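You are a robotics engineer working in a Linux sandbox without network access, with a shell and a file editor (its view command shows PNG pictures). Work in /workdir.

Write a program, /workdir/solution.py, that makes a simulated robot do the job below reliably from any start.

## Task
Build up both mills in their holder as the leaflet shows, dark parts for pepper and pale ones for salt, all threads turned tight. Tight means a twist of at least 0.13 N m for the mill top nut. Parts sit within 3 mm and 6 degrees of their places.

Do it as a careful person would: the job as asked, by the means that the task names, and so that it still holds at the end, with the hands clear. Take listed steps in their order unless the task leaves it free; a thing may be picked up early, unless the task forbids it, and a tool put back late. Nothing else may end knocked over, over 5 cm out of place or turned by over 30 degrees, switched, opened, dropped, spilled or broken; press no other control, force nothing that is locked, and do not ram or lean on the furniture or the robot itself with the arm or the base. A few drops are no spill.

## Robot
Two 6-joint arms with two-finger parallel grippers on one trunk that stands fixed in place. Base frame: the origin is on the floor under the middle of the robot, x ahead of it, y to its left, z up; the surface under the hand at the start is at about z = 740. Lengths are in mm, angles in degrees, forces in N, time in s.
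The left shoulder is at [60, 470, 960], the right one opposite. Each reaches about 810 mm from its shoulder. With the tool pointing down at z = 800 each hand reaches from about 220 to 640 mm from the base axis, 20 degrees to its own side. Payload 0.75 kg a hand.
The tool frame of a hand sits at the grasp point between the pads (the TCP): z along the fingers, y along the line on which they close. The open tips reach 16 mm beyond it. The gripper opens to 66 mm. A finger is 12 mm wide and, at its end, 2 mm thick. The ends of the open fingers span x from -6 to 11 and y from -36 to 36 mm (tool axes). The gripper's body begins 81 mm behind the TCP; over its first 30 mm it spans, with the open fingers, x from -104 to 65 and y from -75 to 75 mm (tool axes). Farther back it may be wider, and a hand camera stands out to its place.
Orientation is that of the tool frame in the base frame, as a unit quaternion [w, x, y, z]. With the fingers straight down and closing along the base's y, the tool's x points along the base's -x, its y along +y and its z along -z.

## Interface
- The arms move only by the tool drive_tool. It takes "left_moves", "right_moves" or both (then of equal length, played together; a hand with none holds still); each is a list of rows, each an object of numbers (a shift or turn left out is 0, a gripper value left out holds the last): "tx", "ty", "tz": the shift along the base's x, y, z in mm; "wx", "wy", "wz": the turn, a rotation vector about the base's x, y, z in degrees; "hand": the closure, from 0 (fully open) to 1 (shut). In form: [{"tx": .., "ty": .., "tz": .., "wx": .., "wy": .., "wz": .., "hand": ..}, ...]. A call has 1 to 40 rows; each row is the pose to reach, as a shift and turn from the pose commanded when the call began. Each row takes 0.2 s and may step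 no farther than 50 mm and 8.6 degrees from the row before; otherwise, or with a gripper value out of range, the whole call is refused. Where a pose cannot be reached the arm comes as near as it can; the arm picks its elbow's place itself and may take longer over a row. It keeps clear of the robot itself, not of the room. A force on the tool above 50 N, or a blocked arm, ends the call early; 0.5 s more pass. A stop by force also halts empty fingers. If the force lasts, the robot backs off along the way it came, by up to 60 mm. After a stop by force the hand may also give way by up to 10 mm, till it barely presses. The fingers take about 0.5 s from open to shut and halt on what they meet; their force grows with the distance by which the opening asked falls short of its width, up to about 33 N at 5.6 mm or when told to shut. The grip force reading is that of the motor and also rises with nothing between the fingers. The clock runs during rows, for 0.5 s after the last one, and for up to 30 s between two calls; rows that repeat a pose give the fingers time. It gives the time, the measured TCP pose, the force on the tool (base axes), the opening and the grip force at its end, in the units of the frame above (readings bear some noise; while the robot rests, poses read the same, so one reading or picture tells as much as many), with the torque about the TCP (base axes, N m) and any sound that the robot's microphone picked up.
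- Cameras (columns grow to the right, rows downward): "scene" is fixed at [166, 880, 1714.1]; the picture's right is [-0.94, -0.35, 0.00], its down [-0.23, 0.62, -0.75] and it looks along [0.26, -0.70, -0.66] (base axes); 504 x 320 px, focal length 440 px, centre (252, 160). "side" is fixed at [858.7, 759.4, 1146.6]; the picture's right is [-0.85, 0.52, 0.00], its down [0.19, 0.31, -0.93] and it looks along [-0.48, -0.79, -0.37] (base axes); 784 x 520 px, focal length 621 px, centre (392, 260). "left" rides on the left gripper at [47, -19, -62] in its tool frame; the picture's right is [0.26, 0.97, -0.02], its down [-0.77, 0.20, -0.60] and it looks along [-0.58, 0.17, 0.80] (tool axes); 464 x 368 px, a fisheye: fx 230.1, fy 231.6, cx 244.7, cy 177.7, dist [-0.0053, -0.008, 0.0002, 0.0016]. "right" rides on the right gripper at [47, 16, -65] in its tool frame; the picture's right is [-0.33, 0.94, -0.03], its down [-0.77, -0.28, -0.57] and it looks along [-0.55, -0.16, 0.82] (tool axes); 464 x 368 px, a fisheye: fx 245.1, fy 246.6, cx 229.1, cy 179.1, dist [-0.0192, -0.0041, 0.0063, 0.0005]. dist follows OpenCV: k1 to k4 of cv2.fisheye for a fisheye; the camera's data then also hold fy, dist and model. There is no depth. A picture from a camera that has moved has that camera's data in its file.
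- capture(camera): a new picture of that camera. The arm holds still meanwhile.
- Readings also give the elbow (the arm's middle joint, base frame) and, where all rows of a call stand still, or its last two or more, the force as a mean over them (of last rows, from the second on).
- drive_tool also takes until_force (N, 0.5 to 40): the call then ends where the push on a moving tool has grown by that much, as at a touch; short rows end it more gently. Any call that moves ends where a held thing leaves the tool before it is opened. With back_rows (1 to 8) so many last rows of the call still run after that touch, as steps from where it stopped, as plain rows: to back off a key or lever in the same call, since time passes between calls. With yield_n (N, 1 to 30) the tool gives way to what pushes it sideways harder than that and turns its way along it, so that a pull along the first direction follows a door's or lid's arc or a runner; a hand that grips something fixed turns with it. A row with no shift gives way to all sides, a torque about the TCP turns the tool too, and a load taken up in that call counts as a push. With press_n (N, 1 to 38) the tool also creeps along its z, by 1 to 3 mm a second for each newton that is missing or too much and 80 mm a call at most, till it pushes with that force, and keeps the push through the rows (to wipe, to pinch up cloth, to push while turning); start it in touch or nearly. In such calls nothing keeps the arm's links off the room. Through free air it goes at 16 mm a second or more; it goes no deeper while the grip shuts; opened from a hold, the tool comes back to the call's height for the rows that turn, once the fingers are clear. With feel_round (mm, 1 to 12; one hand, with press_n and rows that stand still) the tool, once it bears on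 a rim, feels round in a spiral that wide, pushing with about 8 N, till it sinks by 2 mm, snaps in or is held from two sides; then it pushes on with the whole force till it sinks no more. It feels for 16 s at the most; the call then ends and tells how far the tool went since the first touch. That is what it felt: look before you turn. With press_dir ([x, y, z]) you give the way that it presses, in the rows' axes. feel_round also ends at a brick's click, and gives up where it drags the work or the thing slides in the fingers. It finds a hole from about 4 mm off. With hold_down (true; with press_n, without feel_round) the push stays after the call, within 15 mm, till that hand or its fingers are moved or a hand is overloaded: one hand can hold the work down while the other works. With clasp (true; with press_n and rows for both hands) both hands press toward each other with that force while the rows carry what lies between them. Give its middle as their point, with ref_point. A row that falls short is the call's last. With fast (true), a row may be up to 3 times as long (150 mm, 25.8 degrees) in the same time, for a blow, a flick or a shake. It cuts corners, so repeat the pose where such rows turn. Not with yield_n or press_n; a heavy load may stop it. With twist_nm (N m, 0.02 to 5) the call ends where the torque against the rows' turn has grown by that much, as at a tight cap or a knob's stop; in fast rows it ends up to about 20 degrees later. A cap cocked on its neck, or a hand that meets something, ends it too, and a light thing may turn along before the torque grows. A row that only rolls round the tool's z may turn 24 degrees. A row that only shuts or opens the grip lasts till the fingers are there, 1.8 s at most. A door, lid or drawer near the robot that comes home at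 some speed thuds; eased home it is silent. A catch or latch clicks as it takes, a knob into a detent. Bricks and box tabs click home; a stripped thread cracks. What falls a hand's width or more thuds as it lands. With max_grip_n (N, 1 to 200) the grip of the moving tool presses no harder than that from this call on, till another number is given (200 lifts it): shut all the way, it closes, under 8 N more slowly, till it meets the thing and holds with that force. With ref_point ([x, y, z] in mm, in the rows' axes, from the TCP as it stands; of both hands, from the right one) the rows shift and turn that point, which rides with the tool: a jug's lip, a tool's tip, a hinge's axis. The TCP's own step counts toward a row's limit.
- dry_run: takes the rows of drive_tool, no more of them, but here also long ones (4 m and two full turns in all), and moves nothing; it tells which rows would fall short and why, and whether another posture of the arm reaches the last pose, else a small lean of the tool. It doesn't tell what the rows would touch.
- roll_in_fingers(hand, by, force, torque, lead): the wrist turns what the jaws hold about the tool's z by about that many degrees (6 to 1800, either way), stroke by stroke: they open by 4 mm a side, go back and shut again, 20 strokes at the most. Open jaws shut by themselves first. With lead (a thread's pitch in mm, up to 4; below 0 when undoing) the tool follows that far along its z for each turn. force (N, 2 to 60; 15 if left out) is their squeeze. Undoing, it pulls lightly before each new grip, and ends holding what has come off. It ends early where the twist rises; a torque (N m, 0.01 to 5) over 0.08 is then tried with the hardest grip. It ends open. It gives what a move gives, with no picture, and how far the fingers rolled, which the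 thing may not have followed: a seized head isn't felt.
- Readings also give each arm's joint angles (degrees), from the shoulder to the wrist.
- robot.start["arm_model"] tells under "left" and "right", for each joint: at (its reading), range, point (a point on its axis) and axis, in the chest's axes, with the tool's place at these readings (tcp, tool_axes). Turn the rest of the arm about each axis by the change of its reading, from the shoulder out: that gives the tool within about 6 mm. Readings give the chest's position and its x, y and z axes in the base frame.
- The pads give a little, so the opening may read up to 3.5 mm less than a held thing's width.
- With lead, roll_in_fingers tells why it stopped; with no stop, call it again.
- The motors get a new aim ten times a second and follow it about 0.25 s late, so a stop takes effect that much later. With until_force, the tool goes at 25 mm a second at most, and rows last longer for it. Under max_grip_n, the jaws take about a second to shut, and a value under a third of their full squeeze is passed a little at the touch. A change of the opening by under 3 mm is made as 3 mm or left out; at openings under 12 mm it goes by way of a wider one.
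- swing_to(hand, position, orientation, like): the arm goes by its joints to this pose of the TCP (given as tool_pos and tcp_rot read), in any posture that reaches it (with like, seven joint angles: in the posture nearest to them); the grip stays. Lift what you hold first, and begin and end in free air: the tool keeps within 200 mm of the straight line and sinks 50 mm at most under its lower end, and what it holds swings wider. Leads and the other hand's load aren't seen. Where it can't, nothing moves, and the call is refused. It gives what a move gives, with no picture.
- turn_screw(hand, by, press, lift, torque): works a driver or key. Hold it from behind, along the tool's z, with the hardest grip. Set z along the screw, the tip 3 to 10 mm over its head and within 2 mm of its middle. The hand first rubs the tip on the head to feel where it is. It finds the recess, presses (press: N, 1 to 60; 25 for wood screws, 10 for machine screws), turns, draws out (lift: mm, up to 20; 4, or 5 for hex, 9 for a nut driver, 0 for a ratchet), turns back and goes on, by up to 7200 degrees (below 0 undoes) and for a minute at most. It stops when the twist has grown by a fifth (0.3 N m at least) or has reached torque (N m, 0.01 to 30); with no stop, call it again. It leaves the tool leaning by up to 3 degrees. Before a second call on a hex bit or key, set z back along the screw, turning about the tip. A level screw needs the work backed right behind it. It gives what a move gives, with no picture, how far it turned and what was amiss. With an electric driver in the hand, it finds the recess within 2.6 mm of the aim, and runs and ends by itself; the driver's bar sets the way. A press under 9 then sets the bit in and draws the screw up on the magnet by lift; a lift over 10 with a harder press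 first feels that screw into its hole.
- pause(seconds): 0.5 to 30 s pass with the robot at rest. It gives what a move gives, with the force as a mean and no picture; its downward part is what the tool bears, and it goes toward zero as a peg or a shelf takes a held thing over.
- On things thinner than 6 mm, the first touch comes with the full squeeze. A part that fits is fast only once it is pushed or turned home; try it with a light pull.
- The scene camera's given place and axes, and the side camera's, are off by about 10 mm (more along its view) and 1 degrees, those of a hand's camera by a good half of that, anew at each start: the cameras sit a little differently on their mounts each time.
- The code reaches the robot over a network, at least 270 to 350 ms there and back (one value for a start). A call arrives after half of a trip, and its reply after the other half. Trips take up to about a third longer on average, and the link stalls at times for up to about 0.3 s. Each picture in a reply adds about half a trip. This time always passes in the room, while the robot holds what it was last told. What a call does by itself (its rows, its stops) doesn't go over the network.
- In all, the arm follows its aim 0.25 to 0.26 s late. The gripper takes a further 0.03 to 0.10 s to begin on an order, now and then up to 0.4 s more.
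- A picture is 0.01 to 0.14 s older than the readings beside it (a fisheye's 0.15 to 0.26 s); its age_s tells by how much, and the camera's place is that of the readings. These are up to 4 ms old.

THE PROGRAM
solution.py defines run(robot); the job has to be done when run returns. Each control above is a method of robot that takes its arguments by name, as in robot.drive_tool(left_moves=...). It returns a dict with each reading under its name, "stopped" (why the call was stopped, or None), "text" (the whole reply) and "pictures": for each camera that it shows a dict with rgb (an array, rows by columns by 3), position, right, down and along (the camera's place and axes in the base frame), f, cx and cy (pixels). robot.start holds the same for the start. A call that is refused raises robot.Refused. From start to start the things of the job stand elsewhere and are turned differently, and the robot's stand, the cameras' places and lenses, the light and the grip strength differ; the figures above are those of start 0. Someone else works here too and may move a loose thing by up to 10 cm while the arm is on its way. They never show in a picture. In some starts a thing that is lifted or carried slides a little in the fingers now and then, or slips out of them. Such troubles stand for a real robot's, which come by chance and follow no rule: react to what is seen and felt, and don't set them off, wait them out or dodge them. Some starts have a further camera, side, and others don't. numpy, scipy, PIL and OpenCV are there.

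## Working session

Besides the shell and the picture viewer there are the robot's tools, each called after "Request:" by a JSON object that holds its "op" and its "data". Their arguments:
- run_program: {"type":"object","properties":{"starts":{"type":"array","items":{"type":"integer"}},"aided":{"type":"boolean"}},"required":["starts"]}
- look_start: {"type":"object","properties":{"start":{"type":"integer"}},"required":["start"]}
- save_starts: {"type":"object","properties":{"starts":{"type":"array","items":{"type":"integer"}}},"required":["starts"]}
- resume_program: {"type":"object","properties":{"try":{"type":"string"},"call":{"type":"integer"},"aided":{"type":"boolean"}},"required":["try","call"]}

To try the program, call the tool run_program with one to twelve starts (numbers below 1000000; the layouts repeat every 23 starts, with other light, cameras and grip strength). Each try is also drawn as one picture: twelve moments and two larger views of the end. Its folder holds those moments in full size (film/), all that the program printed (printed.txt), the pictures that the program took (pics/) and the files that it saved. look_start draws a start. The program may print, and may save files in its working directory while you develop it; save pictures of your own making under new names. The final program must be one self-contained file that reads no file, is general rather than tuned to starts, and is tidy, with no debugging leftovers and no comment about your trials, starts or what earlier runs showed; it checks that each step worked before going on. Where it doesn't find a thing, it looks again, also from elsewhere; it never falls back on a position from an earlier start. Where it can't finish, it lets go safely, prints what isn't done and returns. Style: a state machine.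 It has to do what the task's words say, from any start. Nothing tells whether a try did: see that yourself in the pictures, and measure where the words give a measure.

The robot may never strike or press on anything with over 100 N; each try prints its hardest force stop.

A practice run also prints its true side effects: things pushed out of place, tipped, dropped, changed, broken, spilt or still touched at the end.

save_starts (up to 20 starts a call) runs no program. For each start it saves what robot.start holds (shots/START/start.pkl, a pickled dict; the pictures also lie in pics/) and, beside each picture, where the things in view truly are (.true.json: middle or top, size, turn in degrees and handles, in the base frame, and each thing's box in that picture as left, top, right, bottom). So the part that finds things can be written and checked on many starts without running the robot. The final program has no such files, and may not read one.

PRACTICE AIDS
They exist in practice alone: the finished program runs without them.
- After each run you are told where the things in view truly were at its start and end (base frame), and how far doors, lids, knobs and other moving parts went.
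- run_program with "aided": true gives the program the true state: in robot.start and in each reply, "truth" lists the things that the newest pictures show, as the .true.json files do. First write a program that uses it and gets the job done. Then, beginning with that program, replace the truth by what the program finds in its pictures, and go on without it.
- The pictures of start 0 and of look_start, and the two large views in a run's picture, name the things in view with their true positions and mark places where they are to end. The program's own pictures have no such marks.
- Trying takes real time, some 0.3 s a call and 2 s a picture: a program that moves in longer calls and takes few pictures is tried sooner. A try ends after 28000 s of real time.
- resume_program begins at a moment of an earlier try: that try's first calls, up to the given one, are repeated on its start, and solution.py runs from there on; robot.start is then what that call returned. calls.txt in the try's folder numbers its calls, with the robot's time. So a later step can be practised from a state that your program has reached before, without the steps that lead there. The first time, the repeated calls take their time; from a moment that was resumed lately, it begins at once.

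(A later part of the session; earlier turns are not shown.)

```bash
cd /workdir; diff /tmp/src_v8/h_job.py src/h_job.py; diff /tmp/src_v8/f_arm.py src/f_arm.py; cat tools/dev.py; cat tools/build.sh; grep -n "NUT_PINCH" src/*.py; tools/build.sh
```

```text
11c11,15
< EASE, PRESS = -0.8, 0.2  # how the hand bears on a nut, in degrees of the shoulder; PRESS is about 3 N
---
> # How plainly a part must show on its mill: more than an empty seat seems to.
> SHOWS = {"shaft": 0.15, "ring": 0.14, "spring": 0.22, "body": 0.1, "guide": 0.17, "head": 0.21, "nut": 0.12}
> LOOKS = 5  # at a mill, for a part that may have got onto it
> EASE, PRESS, HOLD = -0.8, 0.2, 1.2  # how the hand bears on a nut, in degrees of the shoulder: about 0, 3 and 12 N
> LIGHT = 13  # N; in a harder grip, a nut that is turned levers its mill about
15c19
< BRISK = 5  # strokes that a nut surely runs free for
---
> BRISK, DOWN = 5, 8  # strokes that a nut surely runs free for, and after which it should be down
61a66,70
>     def missing(self, kind):
>         """Whether the table lacks a part of this kind for the mill at hand."""
>         item = kind, self.mill if kind in SHADED else None
>         return [(part.kind, part.shade) for part in self.loose].count(item) < self.wanted().count(item)
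> 
288c297
<         arm.fingers(0)
---
>         arm.shut()
344c353
<         arm.fingers(0)
---
>         arm.shut()
353c362
<         self.visits["aim"] = 0
---
>         self.visits["aim"] = self.checks = 0
403c412
<         if spot.tilt > 10:
---
>         if spot.tilt > 10 or self.visits["recover"]:
432c441
<         self.checks, self.strokes, self.tight = 2, 1, False
---
>         self.checks, self.strokes, self.tight = LOOKS, 1, False
469a479
>                 arm.shut(LIGHT)
475a486
>                 arm.shut()
521,522c532,533
<     def inspect(self, seat):
<         """Two close views of a place on a mill, from the side."""
---
>     def inspect(self, seat, again):
>         """Two close views of a place on a mill: from the handiest side at first, and later from any."""
525a537,538
>         if again:
>             self.random.shuffle(ways)
532,533c545,549
<         """See that the part sits where it should; one that sits askew is loose again."""
<         stack, self.checks = self.stacks[self.mill], self.checks - 1
---
>         """See that the part sits where it should; one that sits askew is loose again.
> 
>         Where it doesn't show, the hands look in turns, and the longer the table lacks it, the less plainly it must.
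>         """
>         stack, looked, self.checks = self.stacks[self.mill], LOOKS - self.checks, self.checks - 1
535c551,553
<         views = self.inspect(seat)
---
>         if looked and (seat.kind != "nut" or self.tight):
>             self.use(next(arm for arm in self.arms if arm is not self.arm))
>         views = self.inspect(seat, looked)
544,545c562,566
<         if (coils(part, views) if part.kind == "spring" else part.margin) < 0.15:
<             raise Trouble(f"the {part.kind} isn't on its mill")
---
>         shown, missing = coils(part, views) if part.kind == "spring" else part.margin, self.missing(part.kind)
>         if shown < SHOWS[part.kind] * min(1, 1.15 - 0.15 * looked * missing):
>             if missing:
>                 raise Trouble(f"the {part.kind} doesn't show on its mill")
>             return self.choose
547c568
<             self.part, self.checks = part, 2
---
>             self.part, self.checks = part, LOOKS
579c600
<         if self.part.margin < 0.15:
---
>         if self.part.margin < SHOWS["nut"]:
584c605
<         arm.fingers(0)
---
>         arm.shut(LIGHT)
588c609
<         return self.screw if self.strokes <= BRISK else self.tighten
---
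>         return self.screw if self.strokes <= BRISK else self.run_down if self.strokes <= DOWN else self.tighten
597a619,628
>     def run_down(self):
>         """Turn the nut step by step, till the twist rises."""
>         arm, twists = self.arm, []
>         while arm.can_roll:
>             arm.roll(9)
>             twists.append(arm.twist)
>             if twists[-1] > 0.13 or sum(twists[-2:]) > 0.19 or sum(twists[-4:]) > 0.33:
>                 return self.tighten
>         return self.regrip
> 
599,604c630,635
<         """Turn step by step till the wrist reads the full twist, or keeps reading enough as the holder turns along."""
<         arm, twists, creeping = self.arm, [0] * 3, 0
<         while creeping < 24 and arm.chain.sign * arm.command[5] < 167:
<             firm = np.mean(twists[-2:]) > 0.1 or twists[-1] > 0.13
<             creeping += firm
<             arm.roll(2.5 if firm else 9)
---
>         """Grip hard, hold the holder down and turn till the wrist reads the full twist, or keeps reading enough."""
>         arm, twists = self.arm, []
>         arm.shut()
>         arm.bear(HOLD)
>         while arm.can_roll and len(twists) < 24:
>             arm.roll(2.5)
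606c637
<             if np.mean(twists[-2:]) > TIGHT or sum(twist > ENOUGH for twist in twists[-12:]) > 6:
---
>             if sum(twists[-2:]) > 2 * TIGHT or sum(twist > ENOUGH for twist in twists[-12:]) > 6:
611a643,646
>             if len(twists) > 3 and sum(twists[-3:]) < 0.24:
>                 arm.bear(PRESS)
>                 arm.shut(LIGHT)
>                 return self.run_down
625c660
<         return self.check if self.checks == 2 else self.start
---
>         return self.check if self.checks == LOOKS else self.start
168a169,172
>     def can_roll(self):
>         return self.chain.sign * self.command[5] < 167
> 
>     @property
173a178,181
> 
>     def shut(self, force=200):
>         """Close the fingers on something, with no more than this force."""
>         self.drive([self.command] * 2, 0, max_grip_n=force)


# ======================= development layer (not part of the final program)
import pickle, io, base64, time, traceback
np.set_printoptions(precision=1,suppress=True,linewidth=200)
G=globals()
class P(pickle.Pickler):
    def persistent_id(s,o):
        if type(o).__name__ in('Rec','Replay'): return 'robot'
        if isinstance(o,type) and o.__name__ in('Job','Arm','Chain','Thing','Grip','View','Trouble'): return 'c'+o.__name__
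        if type(o).__name__=='View': return 'views'
        if isinstance(o,list) and o and type(o[0]).__name__=='View': return 'views'
        for k,v in SHAPES.items():
            if o is v: return 's'+k
def dumps(o): b=io.BytesIO(); P(b).dump(o); return b.getvalue()
def loads(b,robot):
    class U(pickle.Unpickler):
        def persistent_load(s,k): return robot if k=='robot' else [] if k=='views' else G[k[1:]] if k[0]=='c' else SHAPES[k[1:]]
    return U(io.BytesIO(b)).load()
def refresh(job,start):
    class R: pass
    R.start=start; new=Job(R)
    for a,b in zip([job]+job.arms,[new]+new.arms):
        for k in list(a.__dict__):
            if hasattr(type(a),k): del a.__dict__[k]
        for k,v in b.__dict__.items(): a.__dict__.setdefault(k,v)
    return job
import builtins
def say(*a): builtins.print(*a,file=open('dev.txt','a'))
def print(*a,**k):
    if "RESUME" in G: say("  >>",*a)
    builtins.print(*a,**k)
class Rec:
    def __init__(s,robot,n): s.r=robot; s.start=robot.start; s.Refused=robot.Refused; s.n=n; s.truth=[]; s.keep('start',{},robot.start)
    def keep(s,name,kw,r):
        r=dict(r)
        if r.get('pictures'): r['pictures']={k:{**p,'rgb':cv2.imencode('.jpg',np.asarray(p['rgb'],np.uint8),[1,96,cv2.IMWRITE_JPEG_SAMPLING_FACTOR,cv2.IMWRITE_JPEG_SAMPLING_FACTOR_444])[1]} for k,p in r['pictures'].items()}; s.truth=r.get('truth') or []
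        pickle.dump((s.n,name,kw,r),open('calls.pkl','ab'))
    def __getattr__(s,name):
        def call(**kw):
            s.n+=1; r=getattr(s.r,name)(**kw); s.keep(name,kw,r)
            if r.get('stopped') or name=='roll_in_fingers': say('   !',s.n,name,{k:v for k,v in kw.items() if 'moves' not in k},r.get('stopped'),'|',r['text'].split('time_s')[0][:300].replace('\n',' '))
            return r
        return call
def true_of(robot,th):
    T=[t for t in robot.truth if (th.kind if th.kind!='shaft' else 'grinder shaft') in t['name']]
    if not T: return ''
    t=min(T,key=lambda t:norm(t['centre']-th.middle)); return f"true-fit {t['centre']-th.middle} tilt {t.get('tilt')}"+(f" dyaw {wrap(t['yaw']-bearing(th.axes[:,0]),60):.0f}" if th.kind in('shaft','holder') else '')
def hook(robot,job):
    adv=Arm.advance; nud=Arm.drive; S={}
    def advance(s,local,goal,way,stops,*a,**k):
        S['t']=(local,goal); S['o']=[]; r=adv(s,local,goal,way,stops,*a,**k); say('   adv',robot.n,r,*S['o']); S.clear(); return r
    def feel(s,local,goal,*a):
        S["t"]=(local,goal); S["o"]=[]; fee(s,local,goal,*a); say("   feel",robot.n,*S["o"]); S.clear()
    fee=Arm.feel_in; Arm.feel_in=feel
    def drive(s,v,*a,**k):
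        r=nud(s,v,*a,**k)
        if S: S['o'].append('(%.1f %.1f %.1f)'%tuple(s.where(S['t'][0])-S['t'][1]))
        return r
    Arm.advance=advance; Arm.drive=drive
    import inspect
    for nm in('tighten','run_down'):
        def tighten(s,tg=getattr(Job,nm)):
            o=[]; rl=Arm.roll
            def roll(a,*x,**k): r=rl(a,*x,**k); o.append(int(round(100*a.twist))); return r
            Arm.roll=roll
            try: return tg(s)
            finally: Arm.roll=rl; say('   twists',*o,'gap',s.arm.gap)
        tighten.__name__=nm; setattr(Job,nm,tighten)
    br=Arm.bear
    def bear(s,d):
        p=s.pose[0]; br(s,d); say('   bear',d,s.pose[0]-p,'F',s.reply[s.side+'_contact_force'][2],'gap',s.gap,[t['yaw'] for t in robot.truth if 'holder' in t['name']])
    Arm.bear=bear
    cg=Job.nut_has_caught
    def caught(s): r=cg(s); say('   caught',r); return r
    Job.nut_has_caught=caught
    for name in('coils','likeness'):
        def w2(th,*a,f=G[name]):
            r=f(th,*a)
            if 'self' in inspect.currentframe().f_back.f_locals: who=inspect.currentframe().f_back.f_code.co_name; who[0]=='<' or say('  ',f.__name__,'%.2f'%r,'tilt %.0f'%th.tilt)
            return r
        G[name]=w2
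    for name in('fit','best_fit'):
        def wrapper(th,views,*a,f=G[name],**k):
            t0=th if isinstance(th,Thing) else th[0]; m=t0.middle.copy(); r=f(th,views,*a,**k); who=inspect.currentframe().f_back
            if 'self' in who.f_locals:
                held=norm(r.middle)<300; w=r.moved(*job.arm.pose) if held else r
                say('   fit',robot.n,who.f_code.co_name,r.kind,r.at(job.grip.height) if held else r.middle,'moved',r.at(job.grip.height)-job.gripped.at(job.grip.height) if held else r.middle-m,'tilt %.1f m %.2f'%(w.tilt,r.margin),true_of(robot,w))
            return r
        G[name]=wrapper
def run(robot):
    robot=Rec(robot,RESUME[0] if RESUME else 0); t0=time.time()
    if RESUME:
        job=loads(base64.b64decode(RESUME[2]),robot); state=getattr(job,RESUME[1])
        for a in job.arms:
            if a.side+'_tool_pos' in robot.start: a.note(robot.start)
    else: job=Job(robot); state=job.start
    if PATCH: pickle.dump((robot.n,state.__name__,dumps(job)),open('states.pkl','ab'))
    hook(robot,job); exec(PATCH,{**G,'job':job,'robot':robot}); count=0; seen={}; last=None
    try:
      while state:
        pickle.dump((robot.n,state.__name__,dumps(job)),open('states.pkl','ab')); name=state.__name__; done=sum(len(s[1:]) for s in job.stacks.values()); count+=1; seen[name]=seen.get(name,0)+1; times=seen[name]
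        say(robot.n,'%.0fs'%(time.time()-t0),name,done,*((job.arm.side,job.mill,job.part.kind,job.part.shade,job.part.middle,'pitch',job.grip.pitch,'h',job.grip.height,'aside'*bool(job.spot)) if name=='pick' else ('gap',job.arm.gap) if name in('aim','put_aside') else ()))
        if name=='choose' and last=='survey': say('   loose',*[f'{p.kind}{(p.shade or "")[:1]}({p.middle[0]:.0f},{p.middle[1]:.0f})'+f'L{p.tilt:.0f}'*int(p.tilt>15)+f':{p.sure:.2f}' for p in job.loose],'holder %.2f'%job.holder.margin)
        last=name
        if eval(STOP): builtins.print('dev stop',name,done); break
        state=job.step(state) if hasattr(job,'step') else state()
    except Exception: say(traceback.format_exc()); print('crash',traceback.format_exc()[-300:])
#!/bin/bash
# build.sh [extra file]: concatenates the source parts into solution.py
cat /workdir/src/*.py "$@" > /workdir/solution.py
src/g_plan.py:11:TIPS, NUT_PINCH, CUP_PINCH = np.array([[3, 0, 15.5], [0.5, 0, 12.5], [2, 0, 8]])
src/h_job.py:603:        stops = np.r_[np.arange(0, (arm.where(NUT_PINCH) - pinch)[2], 7)[:0:-1], 1, 0.5, 0]
src/h_job.py:604:        arm.advance(NUT_PINCH, pinch, -Z, stops, free=12)
```

```bash
cd /workdir; cat src/g_plan.py | sed -n 1,140p
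```

```text
# ---------------------------------------------------------------- planning

# Boxes round a finger (y from its pad) and round the gripper's body and cameras: x, y and z, from and to.
FINGER_BOXES = np.reshape([(-4, 10, 0, 6, 4, 15.5), (-10, 16, 1, 13, -15, 4),
                           (-17, 22, 3, 20, -35, -15), (-22, 32, 3, 27, -81, -35)], (-1, 3, 2))
BODY_BOXES = np.reshape([(-35, 40, -80, 80, -115, -78), (-45, 45, -45, 45, -240, -110),
                         (-108, -30, -30, 30, -145, -88), (32, 66, -42, 42, -115, -61)], (-1, 3, 2))
CORNERS = np.array(list(itertools.product((0, 1), repeat=3)))
TIPS, NUT_PINCH, CUP_PINCH = np.array([[3, 0, 15.5], [0.5, 0, 12.5], [2, 0, 8]])
TOWING_GAP = 32

# For each kind of part: the heights at which it may be pinched, with its width there, and the best pitch.
PINCHES = {"shaft": ({42: 5, 58: 5}, 42), "ring": ({9: 33}, 25), "spring": ({17: 11}, 30),
           "body": ({86: 47, 52: 42, 14: 47.6}, 10), "guide": ({11: 16.4, 2.5: 35.6}, 10),
           "head": ({15: 46.8}, 10), "nut": ({10: 23.6}, 0)}
# How high each part's base sits over the floor of the cup's socket.
SEATS = {"shaft": 0, "ring": 7, "spring": 20.6, "body": 7, "guide": 101, "head": 107, "nut": 141.3}


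class Grip:
    """A way to hold a part; `part` is that part in the tool frame."""

    def __init__(self, thing, height, pitch=0, spin=0, spare=20):
        self.height, self.pitch = height, pitch
        self.width = PINCHES[thing.kind][0][height] * thing.scale
        self.open = min(66, self.width + spare)
        self.part = Thing(thing.kind, [0, 0, 0], attitude(spin, pitch).T, thing.scale)
        self.part.middle = [3 if pitch else 0, 0, 12] - self.part.at(height)
        self.part.shade, self.part.buried = thing.shade, -np.inf

    def tool(self, middle, axes):
        """The tool's pose when the part has this one."""
        axes = axes @ self.part.axes.T
        return middle - axes @ self.part.middle, axes


class Room:
    """All that a hand must keep clear of: things, other points, the table, the robot, the leaflet and the wall."""

    def __init__(self, table, things, points, farthest, trim):
        self.table, self.back = table, max(650, farthest + 30)
        self.trim = trim  # how much is taken off the boxes, which are drawn wide
        skins = [thing.world(thing.shape.skin[::1 + len(thing.shape.skin) // 150]) for thing in things]
        self.points = np.concatenate(skins + [points, np.zeros((1, 3))])

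    def clearance(self, chain, point, axes, gap, held=None):
        """How far the hand, the forearm and a held part stay from all this."""
        boxes = np.r_[FINGER_BOXES + gap / 2 * Y[:, None], BODY_BOXES]
        corners = boxes[:, np.arange(3), CORNERS]
        x, y, z = np.moveaxis(point + np.stack([corners, corners * [1, -1, 1]], 1) @ axes.T - self.table * Z, -1, 0)
        free = [8 + z[0].min() * 2, z[1:4].min(), z[4:].min() - 6, (self.back + 0.6 * z - x).min(), 200 + y.min() / 3,
                np.maximum(x - 210, z - 90).min(), np.hypot(x - 40, y).min() - 80]
        wrist = point - chain.HAND * axes[:, 2]
        way = unit(chain.shoulder - wrist)
        free.append(norm(self.points - wrist - np.outer(np.maximum((self.points - wrist) @ way, 0), way)).min() - 45)
        local = (self.points - point) @ axes
        local = local[norm(local + 50 * Z) < 200]
        if held:
            free += [held.distance(local).min(initial=99), held.moved(point, axes).floor - self.table - 20]
        local[:, 1] = abs(local[:, 1])
        excess = abs(local[:, None] - boxes.mean(2)) - np.ptp(boxes, axis=2) / 2
        return min(*free, self.trim + outside(excess).min(initial=99))

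    def ease(self, chain, poses, gap):
        """How comfortable the worst of these tool poses is, up to 1; not above 0 where one can't be had."""
        slack = min(chain.slack(chain.solve(*pose)) for pose in poses) / 12
        if slack <= 0:
            return slack
        return min(1, slack, min(self.clearance(chain, *pose, gap) for pose in poses) / 10)

    def route(self, chain, start, end, gap, held, random):
        """A clear joint path. An empty hand goes high; a part that is held upright stays so."""
        ends = [chain.pose(start), chain.pose(end)]
        tight = [(pose[0], self.clearance(chain, *pose, gap, held) - 2) for pose in ends]
        level = held and all(angle(axes @ held.axis, Z) < 25 for _, axes in ends)
        high = 0 if held or abs(end - start).max() < 15 else self.table + 210
        for size in np.linspace(0, 1, 120):
            stops = [start]
            for point, axes in ends:
                detour = size * (random.normal(0, 50, 3) + random.uniform(0, 300) * Z)
                stops.append(chain.within_reach(np.r_[point[:2], max(point[2], high)] + detour, axes))
            path = [q for a, b in zip(stops, stops[1:] + [end]) for q in chain.between(a, b, 20, 7)]
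            poses = [chain.pose(q) for q in path]
            if level:
                poses[:-1] = [(point, turn_onto(axes @ held.axis, Z) @ axes) for point, axes in poses[:-1]]
                path = [chain.solve(*pose) for pose in poses]
            widening = 0.15 * max(0, 1 - 2 * size)
            needs = [min([16] + [free + widening * norm(point - at) for at, free in tight]) for point, _ in poses]
            if (abs(np.diff([start] + path, axis=0)).max() < 40
                    and all(chain.passes(q, 6 if level else 0) for q in path)
                    and all(self.clearance(chain, *pose, gap, held) > need for pose, need in zip(poses, needs))):
                return path
        raise Trouble("no clear way for the hand")


def spins(thing):
    """The axes of a part, turned all the way round by steps that leave it the same."""
    return [thing.axes @ turn(a * Z) for a in range(0, 360, 60 if thing.kind == "shaft" else 15)]


def ways_to_pick(room, chain, grip, thing):
    """(ease, tool pose) of the ways in which this arm gets this grip."""
    for axes in spins(thing):
        point, axes = grip.tool(thing.middle, axes)
        if abs(axes[2, 1]) < 0.3 and axes[2, 2] < -0.4:
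            ease = room.ease(chain, [(point, axes), (point - 40 * axes[:, 2], axes), (point + 20 * Z, axes)], grip.open)
            if ease > 0 and room.clearance(chain, point, axes, grip.width) > 0:
                yield ease, (point, axes)


def ways_to_put(room, chain, grip, seat, entry):
    """(ease, part's axes, drop) of the ways to bring the part down to its seat from `entry` above it."""
    drops = range(6, 70, 12) if entry > 100 and seat.kind in ("ring", "spring") else [0]
    for axes in spins(seat):
        point, tool = grip.tool(seat.middle, axes)
        above = room.ease(chain, [(point + (entry + 12) * Z, tool)], grip.width)
        for drop in drops if above > 0 else []:
            ease = 2 * room.ease(chain, [(point + drop * Z, tool)], grip.width + 8)
            if ease > 0:
                yield min(above, ease) - drop / 150, axes, drop
                break


def grips(thing, spare=20):
    """The grips to be tried; fingers that come from one end of a part don't pinch it at the other."""
    pitches, turns = [-30, -15, 0, 10, 20, 30, 36, 42] + [48] * (spare < 20), [0]
    if thing.kind == "shaft":
        pitches, turns = range(30, 61, 6), [0, 15, 30, 45]
    if thing.tilt > 40:
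        pitches = range(-174, 181, 6)
    return [Grip(thing, height, pitch, spin, spare)
            for height, pitch, spin in itertools.product(PINCHES[thing.kind][0], pitches, turns)
            if (height < 0.65 * thing.shape.height if abs(pitch) > 90 else height > 0.2 * thing.shape.height)]


def best_transfer(room, arms, thing, seat, entry, choices, random):
    """The best (score, arm, grip, tool pose) to take a part so that it can be put on this seat."""
    heights, pitch = PINCHES[thing.kind]
```

```bash
cd /workdir; cat src/e_find.py; sed -n 1,40p src/d_shapes.py | cut -c1-160; grep -n '"nut"' src/d_shapes.py
```

```text
# ---------------------------------------------------------- finding things

class EdgeVolume:
    """The views' edges averaged on a stack of levels: only at its true height does an edge stay sharp."""
    PITCH, RISE, LEVELS = 1.5, 3.0, 44

    def __init__(self, views, table):
        self.table, self.points = table, floor_grid(table, self.PITCH)
        rows, columns = self.points.shape[:2]
        maps = [self.flat_edges(view) for view in views]
        self.edges = np.zeros((self.LEVELS, 3, rows, columns), np.int8)
        for level in range(self.LEVELS):
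            total = np.zeros((rows, columns, 4), np.int16)
            for view, layers in zip(views, maps):
                k = 1 - level * self.RISE / (view.eye[2] - table)
                x, y, _ = (view.eye - self.points[0, 0]) / self.PITCH - k * (len(layers) // 2)
                if k > 0.3:
                    total += cv2.warpAffine(layers, np.array([[k, 0, y], [0, k, x]]), (columns, rows))
            self.edges[level] = np.moveaxis(total[..., :3] / (total[..., 3:] + 1000) * 127, -1, 0).round()

    def flat_edges(self, view):
        """A view laid flat on the table, in thousandths: its edges' directions, its upright edges and its weight."""
        high = view.eye[2] - self.table
        size = (2 * int(1.4 * high / self.PITCH) + 1,) * 2
        rays = np.dstack([*np.indices(size) - size[0] // 2, np.full(size, -high / self.PITCH)])
        uv = view.project(view.eye + rays)
        flat = sample(view.tones, uv)
        slope = cv2.Scharr(flat, -1, 0, 1, scale=1 / 32) + 1j * cv2.Scharr(flat, -1, 1, 0, scale=1 / 32)
        edge = -(slope ** 2).mean(2) / ((abs(slope) ** 2).mean(2) + 25)
        upright = (edge * np.exp(-2j * np.radians(bearing(rays)))).real
        weight = sample(view.clear, uv) * np.clip(-5 * unit(rays)[..., 2] - 2.9, 0, 1)
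        return np.int16(np.dstack([edge.real, edge.imag, upright, np.ones(size)]) * weight[..., None] * 1000)

    def peaks(self, score, most):
        peak = score == cv2.dilate(score, np.ones((13, 13)))
        return np.argwhere(peak)[np.argsort(-score[peak])[:most]]

    def rods(self, most):
        upright = cv2.GaussianBlur(np.sort(self.edges[12:, 2], 0)[:20].mean(0), (0, 0), 1.2)
        return [self.points[i, j] for i, j in self.peaks(upright, most)]

    def search(self, shape, scale, poses, most):
        """The likeliest (middle, axes) of a shape that may lie in any of these (height, axes)."""
        rows, columns = self.points.shape[:2]
        best, which = np.zeros((rows, columns), np.float32), np.zeros((rows, columns), int)
        eyes, spacing = 300 * Z + 110 * heading(np.array([0, 120, 240])), min(4 + shape.radius / 2, 30)
        for number, (height, axes) in enumerate(poses):
            points, tangents = np.concatenate([shape.contour(eye @ axes, spacing) for eye in eyes], 1) @ axes.T
            cells = np.round((scale * points + height * Z) / [self.PITCH, self.PITCH, self.RISE]).astype(int)
            score = np.zeros_like(best)
            for (i, j, level), way in zip(cells, (tangents[:, 0] + 1j * tangents[:, 1]) ** 2 / len(cells)):
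                cos, sin = self.edges[np.clip(level, 0, self.LEVELS - 1), :2,
                                      max(i, 0):rows + min(i, 0), max(j, 0):columns + min(j, 0)]
                score[max(-i, 0):rows - max(i, 0), max(-j, 0):columns - max(j, 0)] += cv2.addWeighted(
                    cos, way.real, sin, way.imag, 0, dtype=cv2.CV_32F)
            which[score > best] = number
            best = np.maximum(best, score)
        found = [(self.points[i, j], *poses[which[i, j]]) for i, j in self.peaks(best, most)]
        return [(point + height * Z, axes) for point, height, axes in found]


def nearest_views(views, point, most=8):
    return sorted((view for view in views if view.sees(point, 480)), key=lambda view: norm(view.eye - point))[:most]


def find_holder(volume, views, before, parts):
    """The holder with these parts in it, from a pair of its cups or from where it was; it gives the size of all."""
    cups = [middle for middle, _ in volume.search(CUP, 1.01, [(21.5, np.eye(3))], 8)]
    guesses, found = [copy.copy(before)] if before else [], []
    for pepper, salt in itertools.permutations(cups, 2):
        scale, axes = norm(salt - pepper) / 104.6, turn(bearing(salt - pepper) * Z)
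        if 0.9 < scale < 1.12 and (not parts or axes[:, 0] @ before.axes[:, 0] > 0):
            middle = (pepper + salt) / 2 - axes @ [0, 5.5, 21.5]
            guesses.append(Thing("holder", middle, axes, before.scale if before else scale))
    for holder in guesses:
        near = nearest_views(views, holder.middle, 14)
        others = [part.moved(holder.world(before.local(part.middle)) - part.middle, np.eye(3)) for part in parts]
        if near:
            found.append(fit(holder, near, 3, 0, stretch=0 if before else 0.02, spin=2, others=others))
    return max((holder for holder in found if holder.margin > 0.13), key=lambda holder: holder.margin, default=None)


def still_stands(stack, views):
    """Whether the views of either hand show one of a mill's tall parts, if it has any."""
    margins = []
    for chain in {view.chain for view in views}:
        near = nearest_views([view for view in views if view.chain is chain], stack[0].middle + 70 * Z)
        margins += [fit(copy.copy(part), near, 2, 2, others=[other for other in stack if other is not part]).margin
                    for part in stack if near and part.kind in ("shaft", "body", "head")]
    return max(margins, default=1) > 0.075


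# The edge margin that a well seen part of each kind has.
TYPICAL = {"shaft": 0.28, "ring": 0.33, "spring": 0.22, "body": 0.24, "guide": 0.3, "head": 0.42, "nut": 0.33}


def glitter(spring, views):
    """How much busier the pictures are along a spring than beside it; its outline alone is faint."""
    scores = []
    for view in views:
        aside = np.outer([-3, 0, 3, -13, -11, 11, 13], unit(np.cross(spring.axis, spring.middle - view.eye)))
        points = np.linspace(spring.at(3), spring.at(25), 12)[:, None] + aside
        uv = view.project(points)
        across, _ = view.edge_strength(uv, unit(uv[:, 2:3] - uv[:, :1])[..., ::-1] * [1, -1])
        busy = across ** 2 / (across ** 2 + 25) * view.sees(points)
        scores.append(busy[:, :3].mean() - busy[:, 3:].mean())
    return np.mean(scores)


def coils(spring, views):
    """How plainly the stripes of a spring's coils show in close views from the side, up to about 1."""
    heights, scores = np.linspace(-8, 12, 60)[:, None], []
    for view in views:
        front = 5.2 * heading(bearing(spring.local(view.eye)) + np.arange(-50, 51, 20))
        uv = view.project(spring.world(front[:, None] + heights * Z))
        tones = np.diff(sample(view.tones.mean(2), uv)) * np.hanning(59)
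        scores.append((abs(tones @ np.exp(2j * np.pi * heights[1:] / 3.1)) ** 2).sum() / (tones ** 2 + 0.3).sum() / 20)
    return np.mean(scores)


def cone_margin(shaft, views):
    """How well a shaft's cone shows; any long straight edge would pass for the rod of one that lies."""
    return fit(Thing("cone", shaft.at(10.3), shaft.axes, shaft.scale), views, (1, 1, 3), 0, blurs=(3, 1.5, 0.8)).margin


def collar_margin(nut, views):
    """How well a nut's collar shows; the rest of a lying nut looks much the same either way round."""
    collar = Thing("collar", nut.at(1.6), nut.axes @ turn(180 * X), nut.scale)
    collar.buried = 0.5
    return fit(collar, views, 0.5, 0, blurs=(1.5, 0.8), others=[nut]).margin


def bore(nut, views):
    """Above 0 as far as a nut's bore is darker than its collar in the views that face it."""
    points = np.r_[[nut.at(0)], nut.at(0) + 5 * heading(np.arange(0, 360, 45)) @ nut.axes.T]
    lights = [view.colours(view.project(points))[:, 0] for view in views if angle(nut.middle - view.eye, nut.axis) < 55]
    return sum(np.clip(np.percentile(light[1:], 25) - light[0] - 0.2, -0.2, 0.8) for light in lights) / len(views)


def standout(thing, views):
    """How unlike all the colours round it a thing is, from 0 to 1; a piece of a longer edge or line isn't."""
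    skin, scores = thing.world(thing.shape.skin) - thing.middle, []
    for view in views:
        out = heading(np.arange(0, 360, 7.5)) @ turn_onto(Z, view.eye - thing.middle).T
        ring = skin[(skin @ out.T).argmax(0)] + 4 * out
        ring = np.linspace(ring, np.roll(ring, 1, 0), 4, endpoint=False).reshape(-1, 3)
        inner, outer = (sample(view.tones, view.project(thing.middle + points))
                        for points in (0.7 * skin[::1 + len(skin) // 80], ring))
        unlike = norm(inner[:, None] - outer).min(1)
        scores.append((unlike / (unlike + 8)).mean())
    return np.mean(scores)


def likeness(thing, views, table):
    """How much a fitted part looks like one of its kind that rests on the table or on a board, about 1 at best."""
    like = thing.margin / TYPICAL[thing.kind]
    if thing.kind == "shaft":
        like = min(like, cone_margin(thing, views) / 0.3) if thing.tilt > 40 else like
    elif thing.kind == "spring":
        like = (standout(thing, views) - 0.15) * np.clip(0.65 + 2.6 * glitter(thing, views), 0, 2.2)
    elif thing.kind == "nut":
        like *= 1 + 1.5 * collar_margin(thing, views) if 60 < thing.tilt < 120 else 1
        like = like * np.clip((standout(thing, views) - 0.25) / 0.35, 0, 1.3) + bore(thing, views)
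    else:
        like *= min(1, standout(thing, views) / 0.4)
    afloat = max(0, abs(thing.floor - table - 4) - (12 if 40 < thing.tilt < 150 else 7))
    return like - 0.1 * afloat - thing.tilt / 750


def judge(thing, views, table):
    """How sure a part from the survey is, by its likeness, its colour and its place; it also gets its shade."""
    light, warm, green = thing.colour(views)
    if thing.kind in SHADED:
        thing.shade = "salt" if light > {"ring": -0.06, "head": -0.38}.get(thing.kind, -0.3) else "pepper"
    sure = likeness(thing, views, table) * min(1, 0.4 + 0.15 * len(views))
    if warm + green < -0.22 if thing.kind == "guide" else warm + green > -0.04 and thing.kind not in ("body", "head"):
        sure *= 0.4
    if thing.kind == "shaft":
        longer = thing.moved(45 * thing.axis, np.eye(3))
        longer.buried = 112
        sure -= 2 * max(0, fit(longer, views, 0, 0, blurs=(0.6,)).margin)
    return sure - 0.004 * max(0, *abs(thing.middle[:2]) - [720, 520])


def ways_to_lie(kind):
    """The axes that a part may have when it has fallen over."""
    tilts = {"shaft": [94], "ring": [20, 90], "spring": [90], "body": [72, 90, 108],
             "guide": [20, 128], "head": [20, 90, 165], "nut": [40, 85]}
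    bearings = np.arange(0, 360, min(30, 500 / SHAPES[kind].height))
    ways = [turn(tilt * heading(a)) for tilt in tilts[kind] for a in bearings]
    return ways + [turn(180 * X)] * (kind != "spring")


def guesses_at(volume, kind, scale, fallen):
    """Guesses at parts of one kind, standing or else lying any way."""
    shape, ways = SHAPES[kind], ways_to_lie(kind) if fallen else [np.eye(3)]
    if kind == "shaft" and not fallen:
        guesses = [(foot + (base + 75.5) * scale * Z, ways[0]) for foot in volume.rods(12) for base in (0, 7.7)]
    else:
        poses = [(scale * shape.depth(axes[:, 2]) + base, axes) for axes in ways for base in (0, 4, 8)]
        guesses = volume.search(shape, scale, poses, 150 if kind in SMALL else 16)
    if fallen and kind != "spring":
        guesses = [(middle, axes @ turn(a * X)) for middle, axes in guesses for a in (0, 180)]
    return [Thing(kind, middle, axes, scale) for middle, axes in guesses]


def weigh(guesses, views, table):
    """These guesses, fitted to the nearest views and judged."""
    for guess in guesses:
        near = nearest_views(views, guess.middle)
        if len(near) > 1:
            tilt = 12 if guess.tilt > 10 or guess.kind in SQUAT else 3
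            thing = Thing(guess.kind, guess.middle, guess.axes, guess.scale)
            thing = fit(thing, near, 4, tilt, blurs=(3, 2, 1.4, 1, 0.6))
            if thing.tilt < min(20, 140 / thing.shape.radius):
                thing = fit(Thing(thing.kind, thing.middle, np.eye(3), thing.scale), near, 2, 0, blurs=(1, 0.6))
            thing.sure = judge(thing, near, table)
            yield thing


def overlap(a, b):
    return min(a.distance(b.world(b.shape.skin)).min(), a.distance(b.middle), norm(a.middle - b.middle) - 19) < -4


def find_parts(volume, views, wanted, known, barred, before, decoys):
    """The wanted parts (kind, shade) that are seen beside the known things and away from the barred points.

    Where parts were before is tried first. A part counts less at a decoy (kind, place), and so does a small one,
    whose outline also fits into large parts.
    """
    def possible(thing, others):
        allowed = thing.kind == "body" or norm((barred - thing.middle) * [1, 1, 0.5]).min() > 15
        return allowed and all(other.distance(thing.middle) > 3 for other in others)

    def rank(thing):
        doubts = sum(kind == thing.kind and norm(place - thing.middle) < 15 for kind, place in decoys)
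        return 0.3 * doubts - thing.sure * (0.55 if thing.kind in SMALL else 1)

    pool, doubtful, found = list(weigh(before, views, volume.table)), wanted, []
    for fallen, small in itertools.product((False, True), repeat=2):
        taken = known + [part for part in found if small and part.kind not in SMALL]
        for kind in {kind for kind, _ in doubtful if small == (kind in SMALL)}:
            guesses = [guess for guess in guesses_at(volume, kind, known[0].scale, fallen) if possible(guess, taken)]
            pool += weigh(guesses[:24], views, volume.table)
        found, missing, doubtful = [], list(wanted), list(wanted)
        for thing in sorted(pool, key=rank):
            name = thing.kind, thing.shade
            if (thing.sure > 0.25 and name in missing and possible(thing, [])
                    and not any(overlap(other, thing) for other in known + found)):
                found.append(thing)
                missing.remove(name)
                if thing.sure > 0.6:
                    doubtful.remove(name)
    return found


def find_boards(volume, views, scale):
    """Points of the two parts boards, the middles of their sockets' rims, and points of those sockets and the pegs."""
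    boards, poses = [], [(0, turn(a * Z)) for a in np.arange(-45, 45, 1.5)]
    for middle, axes in volume.search(SHAPES["board"], scale, poses, 8):
        if len(boards) < 2 and all(norm(middle - board.middle) > 200 for board in boards):
            boards.append(fit(Thing("board", middle, axes, scale), views, 3, 0, spin=2))
    grid = np.array(list(itertools.product(range(-110, 111, 10), range(-110, 111, 10), [6])))
    sockets, fittings = [], []
    for board, side in zip(sorted(boards, key=lambda board: board.middle[1]), (1, -1)):
        sockets.append(board.world(np.array([74.5, 66.3 * side, 22])))
        fittings += [sockets[-1] + radius * heading(np.arange(0, 360, 15)) for radius in (6, 16.5)]
        fittings.append(board.world(np.array([(-5, 76 * side, z) for z in (10, 14, 18)])))
    return np.concatenate([board.world(grid) for board in boards]), sockets, np.concatenate(fittings)


def find_surroundings(views, table):
    """Points on the leaflet, a rectangle less warm in colour than the wood, and over the red stand with its posts."""
    points = floor_grid(table, 8)
    seen = np.ma.array([view.colours(view.project(points)) for view in views],
                       mask=[np.dstack([~view.sees(points, 480)] * 3) for view in views])
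    _, warm, green = np.moveaxis(np.ma.median(seen, 0).filled(0), -1, 0)

    def beyond(middle, yaw):
        return outside(abs((points - middle) @ turn(yaw * Z))[..., :2] - [70, 216])

    behind, guesses = (points[..., 0] > 700) & (abs(points[..., 1]) < 300), []
    for yaw in range(-16, 17, 2):
        outer, inner = (abs(beyond(points[30, 36], yaw)[:61, :73] - side) < 12 for side in (12, -12))
        border = outer / outer.sum() - inner / inner.sum()
        contrast = cv2.filter2D(warm, -1, border, borderType=cv2.BORDER_REPLICATE) * behind
        guesses.append((contrast.max(), yaw, points.reshape(-1, 3)[contrast.argmax()]))
    _, yaw, middle = max(guesses)
    red = warm / 2 - green
    stand = points[::2, ::2][cv2.erode(np.uint8(red > np.median(red) + 0.25), np.ones((5, 5)))[::2, ::2] > 0]
    return (points[beyond(middle, yaw) < -12] + 12 * Z,
            np.concatenate([stand + height * Z for height in range(20, 240, 40)]))


def best_fit(guesses, views, *spread, **options):
    return max((fit(copy.copy(guess), views, *spread, **options) for guess in guesses), key=lambda thing: thing.margin)


# ------------------------------------------------------------------ shapes

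class Turned:
    """A solid of revolution, from its half section: (radius, height) up the outside, then down the bore."""

    def __init__(self, *section):
        self.section = np.array(section, float)
        self.radius, self.height = self.section.max(0)
        self.section[:, 1] -= self.height / 2
        self.sides = np.roll(self.section, -1, 0) - self.section
        self.normals = unit(self.sides)[:, ::-1] * [1, -1]
        self.sharp = (self.normals * np.roll(self.normals, 1, 0)).sum(1) < 0.8
        solid = np.zeros((int(self.height * 8), int(self.radius * 8)), np.uint8)
        cv2.fillPoly(solid, [np.int32(np.array(section) * 8)], 1)
        self.solid = cv2.erode(solid, np.ones((4, 4)))
        i, share = spread_over(np.ceil(norm(self.sides) / 3).astype(int) * (self.normals[:, 0] > -0.1))
        at = self.section[i] + share[:, None] * self.sides[i]
        i, share = spread_over(np.ceil(at[:, 0] * 1.5).astype(int))
        self.skin = heading(360 * share) * at[i, :1] + Z * at[i, 1:]

    def depth(self, axis):
        """How far it reaches below its middle when its axis points this way."""
        return (self.section @ [norm(axis[:2]), -axis[2]]).max()

    def contour(self, eye, spacing):
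        """Points and tangents of the outline and rims that show from the eye, all in the solid's frame."""
        toward, far = bearing(eye), np.hypot(eye[0], eye[1]) + 1e-6
        (r, z), (nr, nz) = self.section.T, self.normals.T
        count = np.ceil(2 * np.pi * r / spacing).astype(int)
        i, share = spread_over(count)
        facing = [nr[k] * (far * np.cos(2 * np.pi * share) - r[i]) + nz[k] * (eye[2] - z[i]) > 0 for k in (i, i - 1)]
        shows = np.where(self.sharp[i], facing[0] | facing[1], facing[0] != facing[1])
        i, out = i[shows], heading(toward + 360 * share[shows])
        points, tangents = [out * r[i, None] + Z * z[i, None]], [out[:, [1, 0, 2]] * [-1, 1, 0]]
        graze = (r - nz * (eye[2] - z) / (nr + 1e-9)) / far
        i, share = spread_over(np.round(norm(self.sides) / spacing).astype(int) * ((abs(graze) < 1) & (nr > 0)))
        at = self.section[i] + share[:, None] * self.sides[i]
        for way in (-1, 1):
127:    "nut": Turned((6, 0), (6, 3.2), (11.2, 6.2), (11.9, 9), (11.8, 11.7), (11, 14.7), (9.6, 17.6),
```

```bash
cd /workdir; grep -n "floor_grid" -A4 src/c_calibrate.py src/b_view.py | head -30; n=$(grep -n "pick 12" runs/048_start100/dev.txt | head -1 | cut -d: -f1); grep -n "pick 1[23]" runs/048_start100/dev.txt | cut -c1-150; grep -n ">>" runs/048_start100/dev.txt | cut -c1-120; sed -n 140,175p src/g_plan.py
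```

```text
src/c_calibrate.py:5:def floor_grid(height, pitch):
src/c_calibrate.py-6-    """Points over the work area at one height, rows along x and columns along y."""
src/c_calibrate.py-7-    x, y = np.arange(180, 860, pitch), np.arange(-660, 600, pitch)
src/c_calibrate.py-8-    return np.stack(np.broadcast_arrays(x[:, None], y, height), -1)
src/c_calibrate.py-9-
--
src/c_calibrate.py:13:    points = floor_grid(table, 1.25)
src/c_calibrate.py-14-    uv = view.project(points)
src/c_calibrate.py-15-    mask = sample(view.clear, uv) * (norm(points - view.eye) < 2 * (view.eye[2] - table)).astype(np.float32)
src/c_calibrate.py-16-    grey = sample(np.log(view.rgb @ np.float32([0.2, 0.35, 0.45]) + 10), uv)
src/c_calibrate.py-17-    grey -= cv2.GaussianBlur(grey * mask, (0, 0), 10) / (cv2.GaussianBlur(mask, (0, 0), 10) + 1e-4)
--
src/b_view.py:75:        points = floor_grid(TABLE, 10)[2:52, 6:-8]
src/b_view.py-76-        points = points[self.sees(points)]
src/b_view.py-77-        if len(points) < 20:
src/b_view.py-78-            return np.array([5.2, 0.4, 0])
src/b_view.py-79-        seen = self.colours(self.project(points))
385:1037 1948s pick 12 left salt nut None [539.  344.9 750.4] pitch 0 h 10 
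461:1262 2920s pick 13 right pepper nut None [ 536.9 -465.   749.8] pitch 0 h 10 
467:1268 2933s pick 13 right pepper nut None [ 536.2 -465.   752.6] pitch -132 h 10 aside
473:1274 2945s pick 13 right pepper nut None [ 537.4 -467.4  750.9] pitch 48 h 10 aside
486:1298 2980s pick 13 right pepper nut None [ 460.3 -465.3  752.9] pitch 0 h 10 
202:  >> pick: the body isn't in the fingers
214:  >> pick: the body isn't in the fingers
453:  >> salt nut: tight, the wrist read 0.57 N m
495:  >> aim: the nut isn't in the fingers
501:  >> choose: a nut isn't to be seen
507:  >> choose: a nut isn't to be seen
513:  >> choose: a nut isn't to be seen
519:  >> choose: a nut isn't to be seen
525:  >> choose: a nut isn't to be seen
531:  >> choose: a nut isn't to be seen
    heights, pitch = PINCHES[thing.kind]
    best, seats = (-np.inf,), [seat]
    if seat.kind == "shaft":  # how its six-sided foot is turned shows only once it is held
        seats += [Thing("shaft", seat.middle, seat.axes @ turn(a * Z), seat.scale) for a in (-20, -8, 8, 20, 30)]
    liked = [(random.normal(0, 0.03) - abs(grip.pitch - pitch) / 100 - list(heights).index(grip.height) / 5, arm, grip)
             for arm in arms for grip in choices]
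    for liking, arm, grip in sorted(liked, key=lambda entry: -entry[0]):
        picks = list(ways_to_pick(room, arm.chain, grip, thing)) if liking + 2 > best[0] else []
        if picks and any(ways_to_put(room, arm.chain, grip, seat, entry)):
            ease, pose = max(picks, key=lambda pick: pick[0] + random.normal(0, 0.03))
            ease += np.mean([max((way[0] for way in ways_to_put(room, arm.chain, grip, seat, entry)), default=0)
                             for seat in seats])
            best = max(best, (liking + ease, arm, grip, pose), key=lambda entry: entry[0])
    return best


def reach_needed(holder, chains, nuts):
    """How far the arms must reach, fingers down, to put each nut on a mill; both also serve both mills, pitched."""
    cups = [holder.world(cup) for cup in CUPS.values()]
    shoulders = [min((chain.shoulder for chain in chains), key=lambda at: norm(at - nut.middle)) for nut in nuts]
    for_nuts = min(max([0] + [norm((a - b)[:2]) for a, b in zip(shoulders, order)]) for order in (cups, cups[::-1]))
    return max([for_nuts] + [norm((chain.shoulder - cup)[:2]) - 60 for chain in chains for cup in cups])


def slide(holder, shift, spin, bend):
    """A track: the poses of the holder as it is shifted along a curve and turned."""
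    return [Thing("holder", holder.middle + t * shift + t * (1 - t) * bend, turn(t * spin * Z) @ holder.axes,
                  holder.scale) for t in np.linspace(0, 1, 11)]


def crowding(track, obstacles, space):
    """How much the holder lacks of this space to the obstacles, and of that to the robot, summed along a track."""
    return sum(max(0, space - holder.distance(obstacles).min(initial=99))
               + 2 * max(0, 205 - holder.world(holder.shape.corners)[:, 0].min()) for holder in track)
```

```bash
cd /workdir; sed -n 459,502p runs/048_start100/dev.txt | cut -c1-220; sed -n 196,216p runs/048_start100/dev.txt | cut -c1-200; cat tools/py | head -60
```

```text
   fit 1262 measure_holder holder [303.   -7.2 744.6] moved [56.5 -4.8 -0.2] tilt 0.0 m 0.28 true-fit [-1.   2.2 14.4] tilt 0 dyaw 1
1262 2920s choose 13
1262 2920s pick 13 right pepper nut None [ 536.9 -465.   749.8] pitch 0 h 10 
   fit 1268 pick nut [ 537.9 -463.5  748.8] moved [ 1.1  1.5 -1. ] tilt 6.7 m 0.16 true-fit [1.1 2.5 5.2] tilt 180
   likeness 0.45 tilt 7
   likeness 1.63 tilt 174
1268 2930s choose 13
1268 2930s rearrange 13
1268 2933s pick 13 right pepper nut None [ 536.2 -465.   752.6] pitch -132 h 10 aside
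   fit 1274 pick nut [ 536.8 -466.   752.5] moved [ 0.6 -1.  -0.2] tilt 175.5 m 0.16 true-fit [2.2 5.  1.5] tilt 180
   likeness 0.41 tilt 176
   likeness 0.80 tilt 87
1274 2945s choose 13
1274 2945s rearrange 13
1274 2945s pick 13 right pepper nut None [ 537.4 -467.4  750.9] pitch 48 h 10 aside
   fit 1280 pick nut [ 536.4 -467.1  750.9] moved [-1.   0.3  0. ] tilt 81.1 m 0.25 true-fit [2.6 6.1 3.1] tilt 180
   likeness 1.49 tilt 81
   likeness 0.45 tilt 112
   adv 1285 True (-4.9 14.6 19.6) (-3.7 8.4 12.3) (-1.8 5.2 5.8) (-0.7 1.2 1.8) (0.3 0.0 0.2)
1286 2960s lift 13
   fit 1288 measure_held nut [ 2.6  0.1 12.1] moved [0.3 0.1 0.1] tilt 86.2 m 0.15 true-fit [1.9 6.1 2.5] tilt 179
   fit 1288 measure_held nut [ 3.4  0.6 10. ] moved [ 1.1  0.6 -2. ] tilt 79.6 m 0.17 true-fit [2.6 5.6 0.5] tilt 179
1288 2963s put_aside 13 gap 23.0
   fit 1291 measure_held nut [ 1.9  0.4 11.7] moved [-0.4  0.4 -0.4] tilt 0.8 m 0.10 true-fit [2.2 3.6 3. ] tilt 96
   fit 1291 measure_held nut [ 2.8  1.8 16.1] moved [0.4 1.8 4.1] tilt 12.5 m 0.17 true-fit [0.8 6.6 6.6] tilt 96
   adv 1296 False (1.4 0.2 6.1) (0.8 -0.4 2.5) (1.0 -0.3 1.7) (2.9 -0.2 1.4)
1298 2980s choose 13
1298 2980s pick 13 right pepper nut None [ 460.3 -465.3  752.9] pitch 0 h 10 
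   fit 1303 pick nut [ 458.1 -465.5  752.5] moved [-2.2 -0.2 -0.4] tilt 0.4 m 0.13 true-fit [2.9 5.5 4.5] tilt 90
   likeness 0.52 tilt 0
   likeness 0.70 tilt 87
   adv 1308 True (2.0 0.1 26.3) (0.3 -0.4 14.0) (0.7 -0.3 6.6) (0.6 -0.5 3.0) (0.1 -0.4 0.2)
1309 2991s lift 13
   fit 1311 measure_held nut [ 1.1 -0.4 11.2] moved [ 0.1 -0.4 -0.2] tilt 0.5 m 0.15 true-fit [2.9 4.6 3.6] tilt 90
   fit 1311 measure_held nut [ 1.1 -0.1 10.5] moved [ 0.1 -0.1 -0.9] tilt 4.0 m 0.19 true-fit [2.7 5.  2.8] tilt 90
1311 2994s aim 13 gap 21.6
  >> aim: the nut isn't in the fingers
1317 3013s recover 13
1319 3016s start 13
1324 3022s survey 13
1386 3112s choose 13
   loose holder 0.27
  >> choose: a nut isn't to be seen
1386 3112s recover 13
435 811s rearrange 7
435 812s pick 7 right salt body salt [ 681.4 -289.   768. ] pitch 114 h 52 aside
   fit 442 pick body [ 680.6 -288.2  770. ] moved [-0.8  0.8  2. ] tilt 91.3 m 0.36 true-fit [2.4 4.2 0. ] tilt 90
   likeness 1.38 tilt 91
   likeness 0.79 tilt 89
   adv 444 False (-10.2 -1.4 25.3) (-0.8 1.3 24.3)
  >> pick: the body isn't in the fingers
445 826s recover 7
447 828s start 7
451 832s survey 7
513 910s choose 7
   loose headp(427,126):1.22 guide(381,-322)L22:1.22 guide(493,143):1.21 heads(492,-307):1.03 bodys(684,-283)L90:1.29 nut(539,345):1.38 nut(536,-465):0.72 holder 0.24
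513 910s rearrange 7
513 911s pick 7 right salt body salt [ 683.6 -283.3  766.9] pitch 114 h 52 aside
   fit 518 pick body [ 682.9 -282.9  768.5] moved [-0.6  0.4  1.6] tilt 90.8 m 0.33 true-fit [2.1 4.9 0.5] tilt 90
   likeness 1.26 tilt 91
   likeness 0.84 tilt 89
   adv 521 False (-12.0 -2.1 20.2) (-4.3 0.8 16.8) (0.7 2.1 16.0)
  >> pick: the body isn't in the fingers
522 927s recover 7
524 930s start 7
#!/bin/bash
# runs a script from stdin with the replay tools loaded; a stale picture is removed first
rm -f /workdir/view/a.png; cd /workdir/tools; (echo "from rp import *"; cat) | OMP_NUM_THREADS=1 OPENBLAS_NUM_THREADS=1 python3 - "$@"
```

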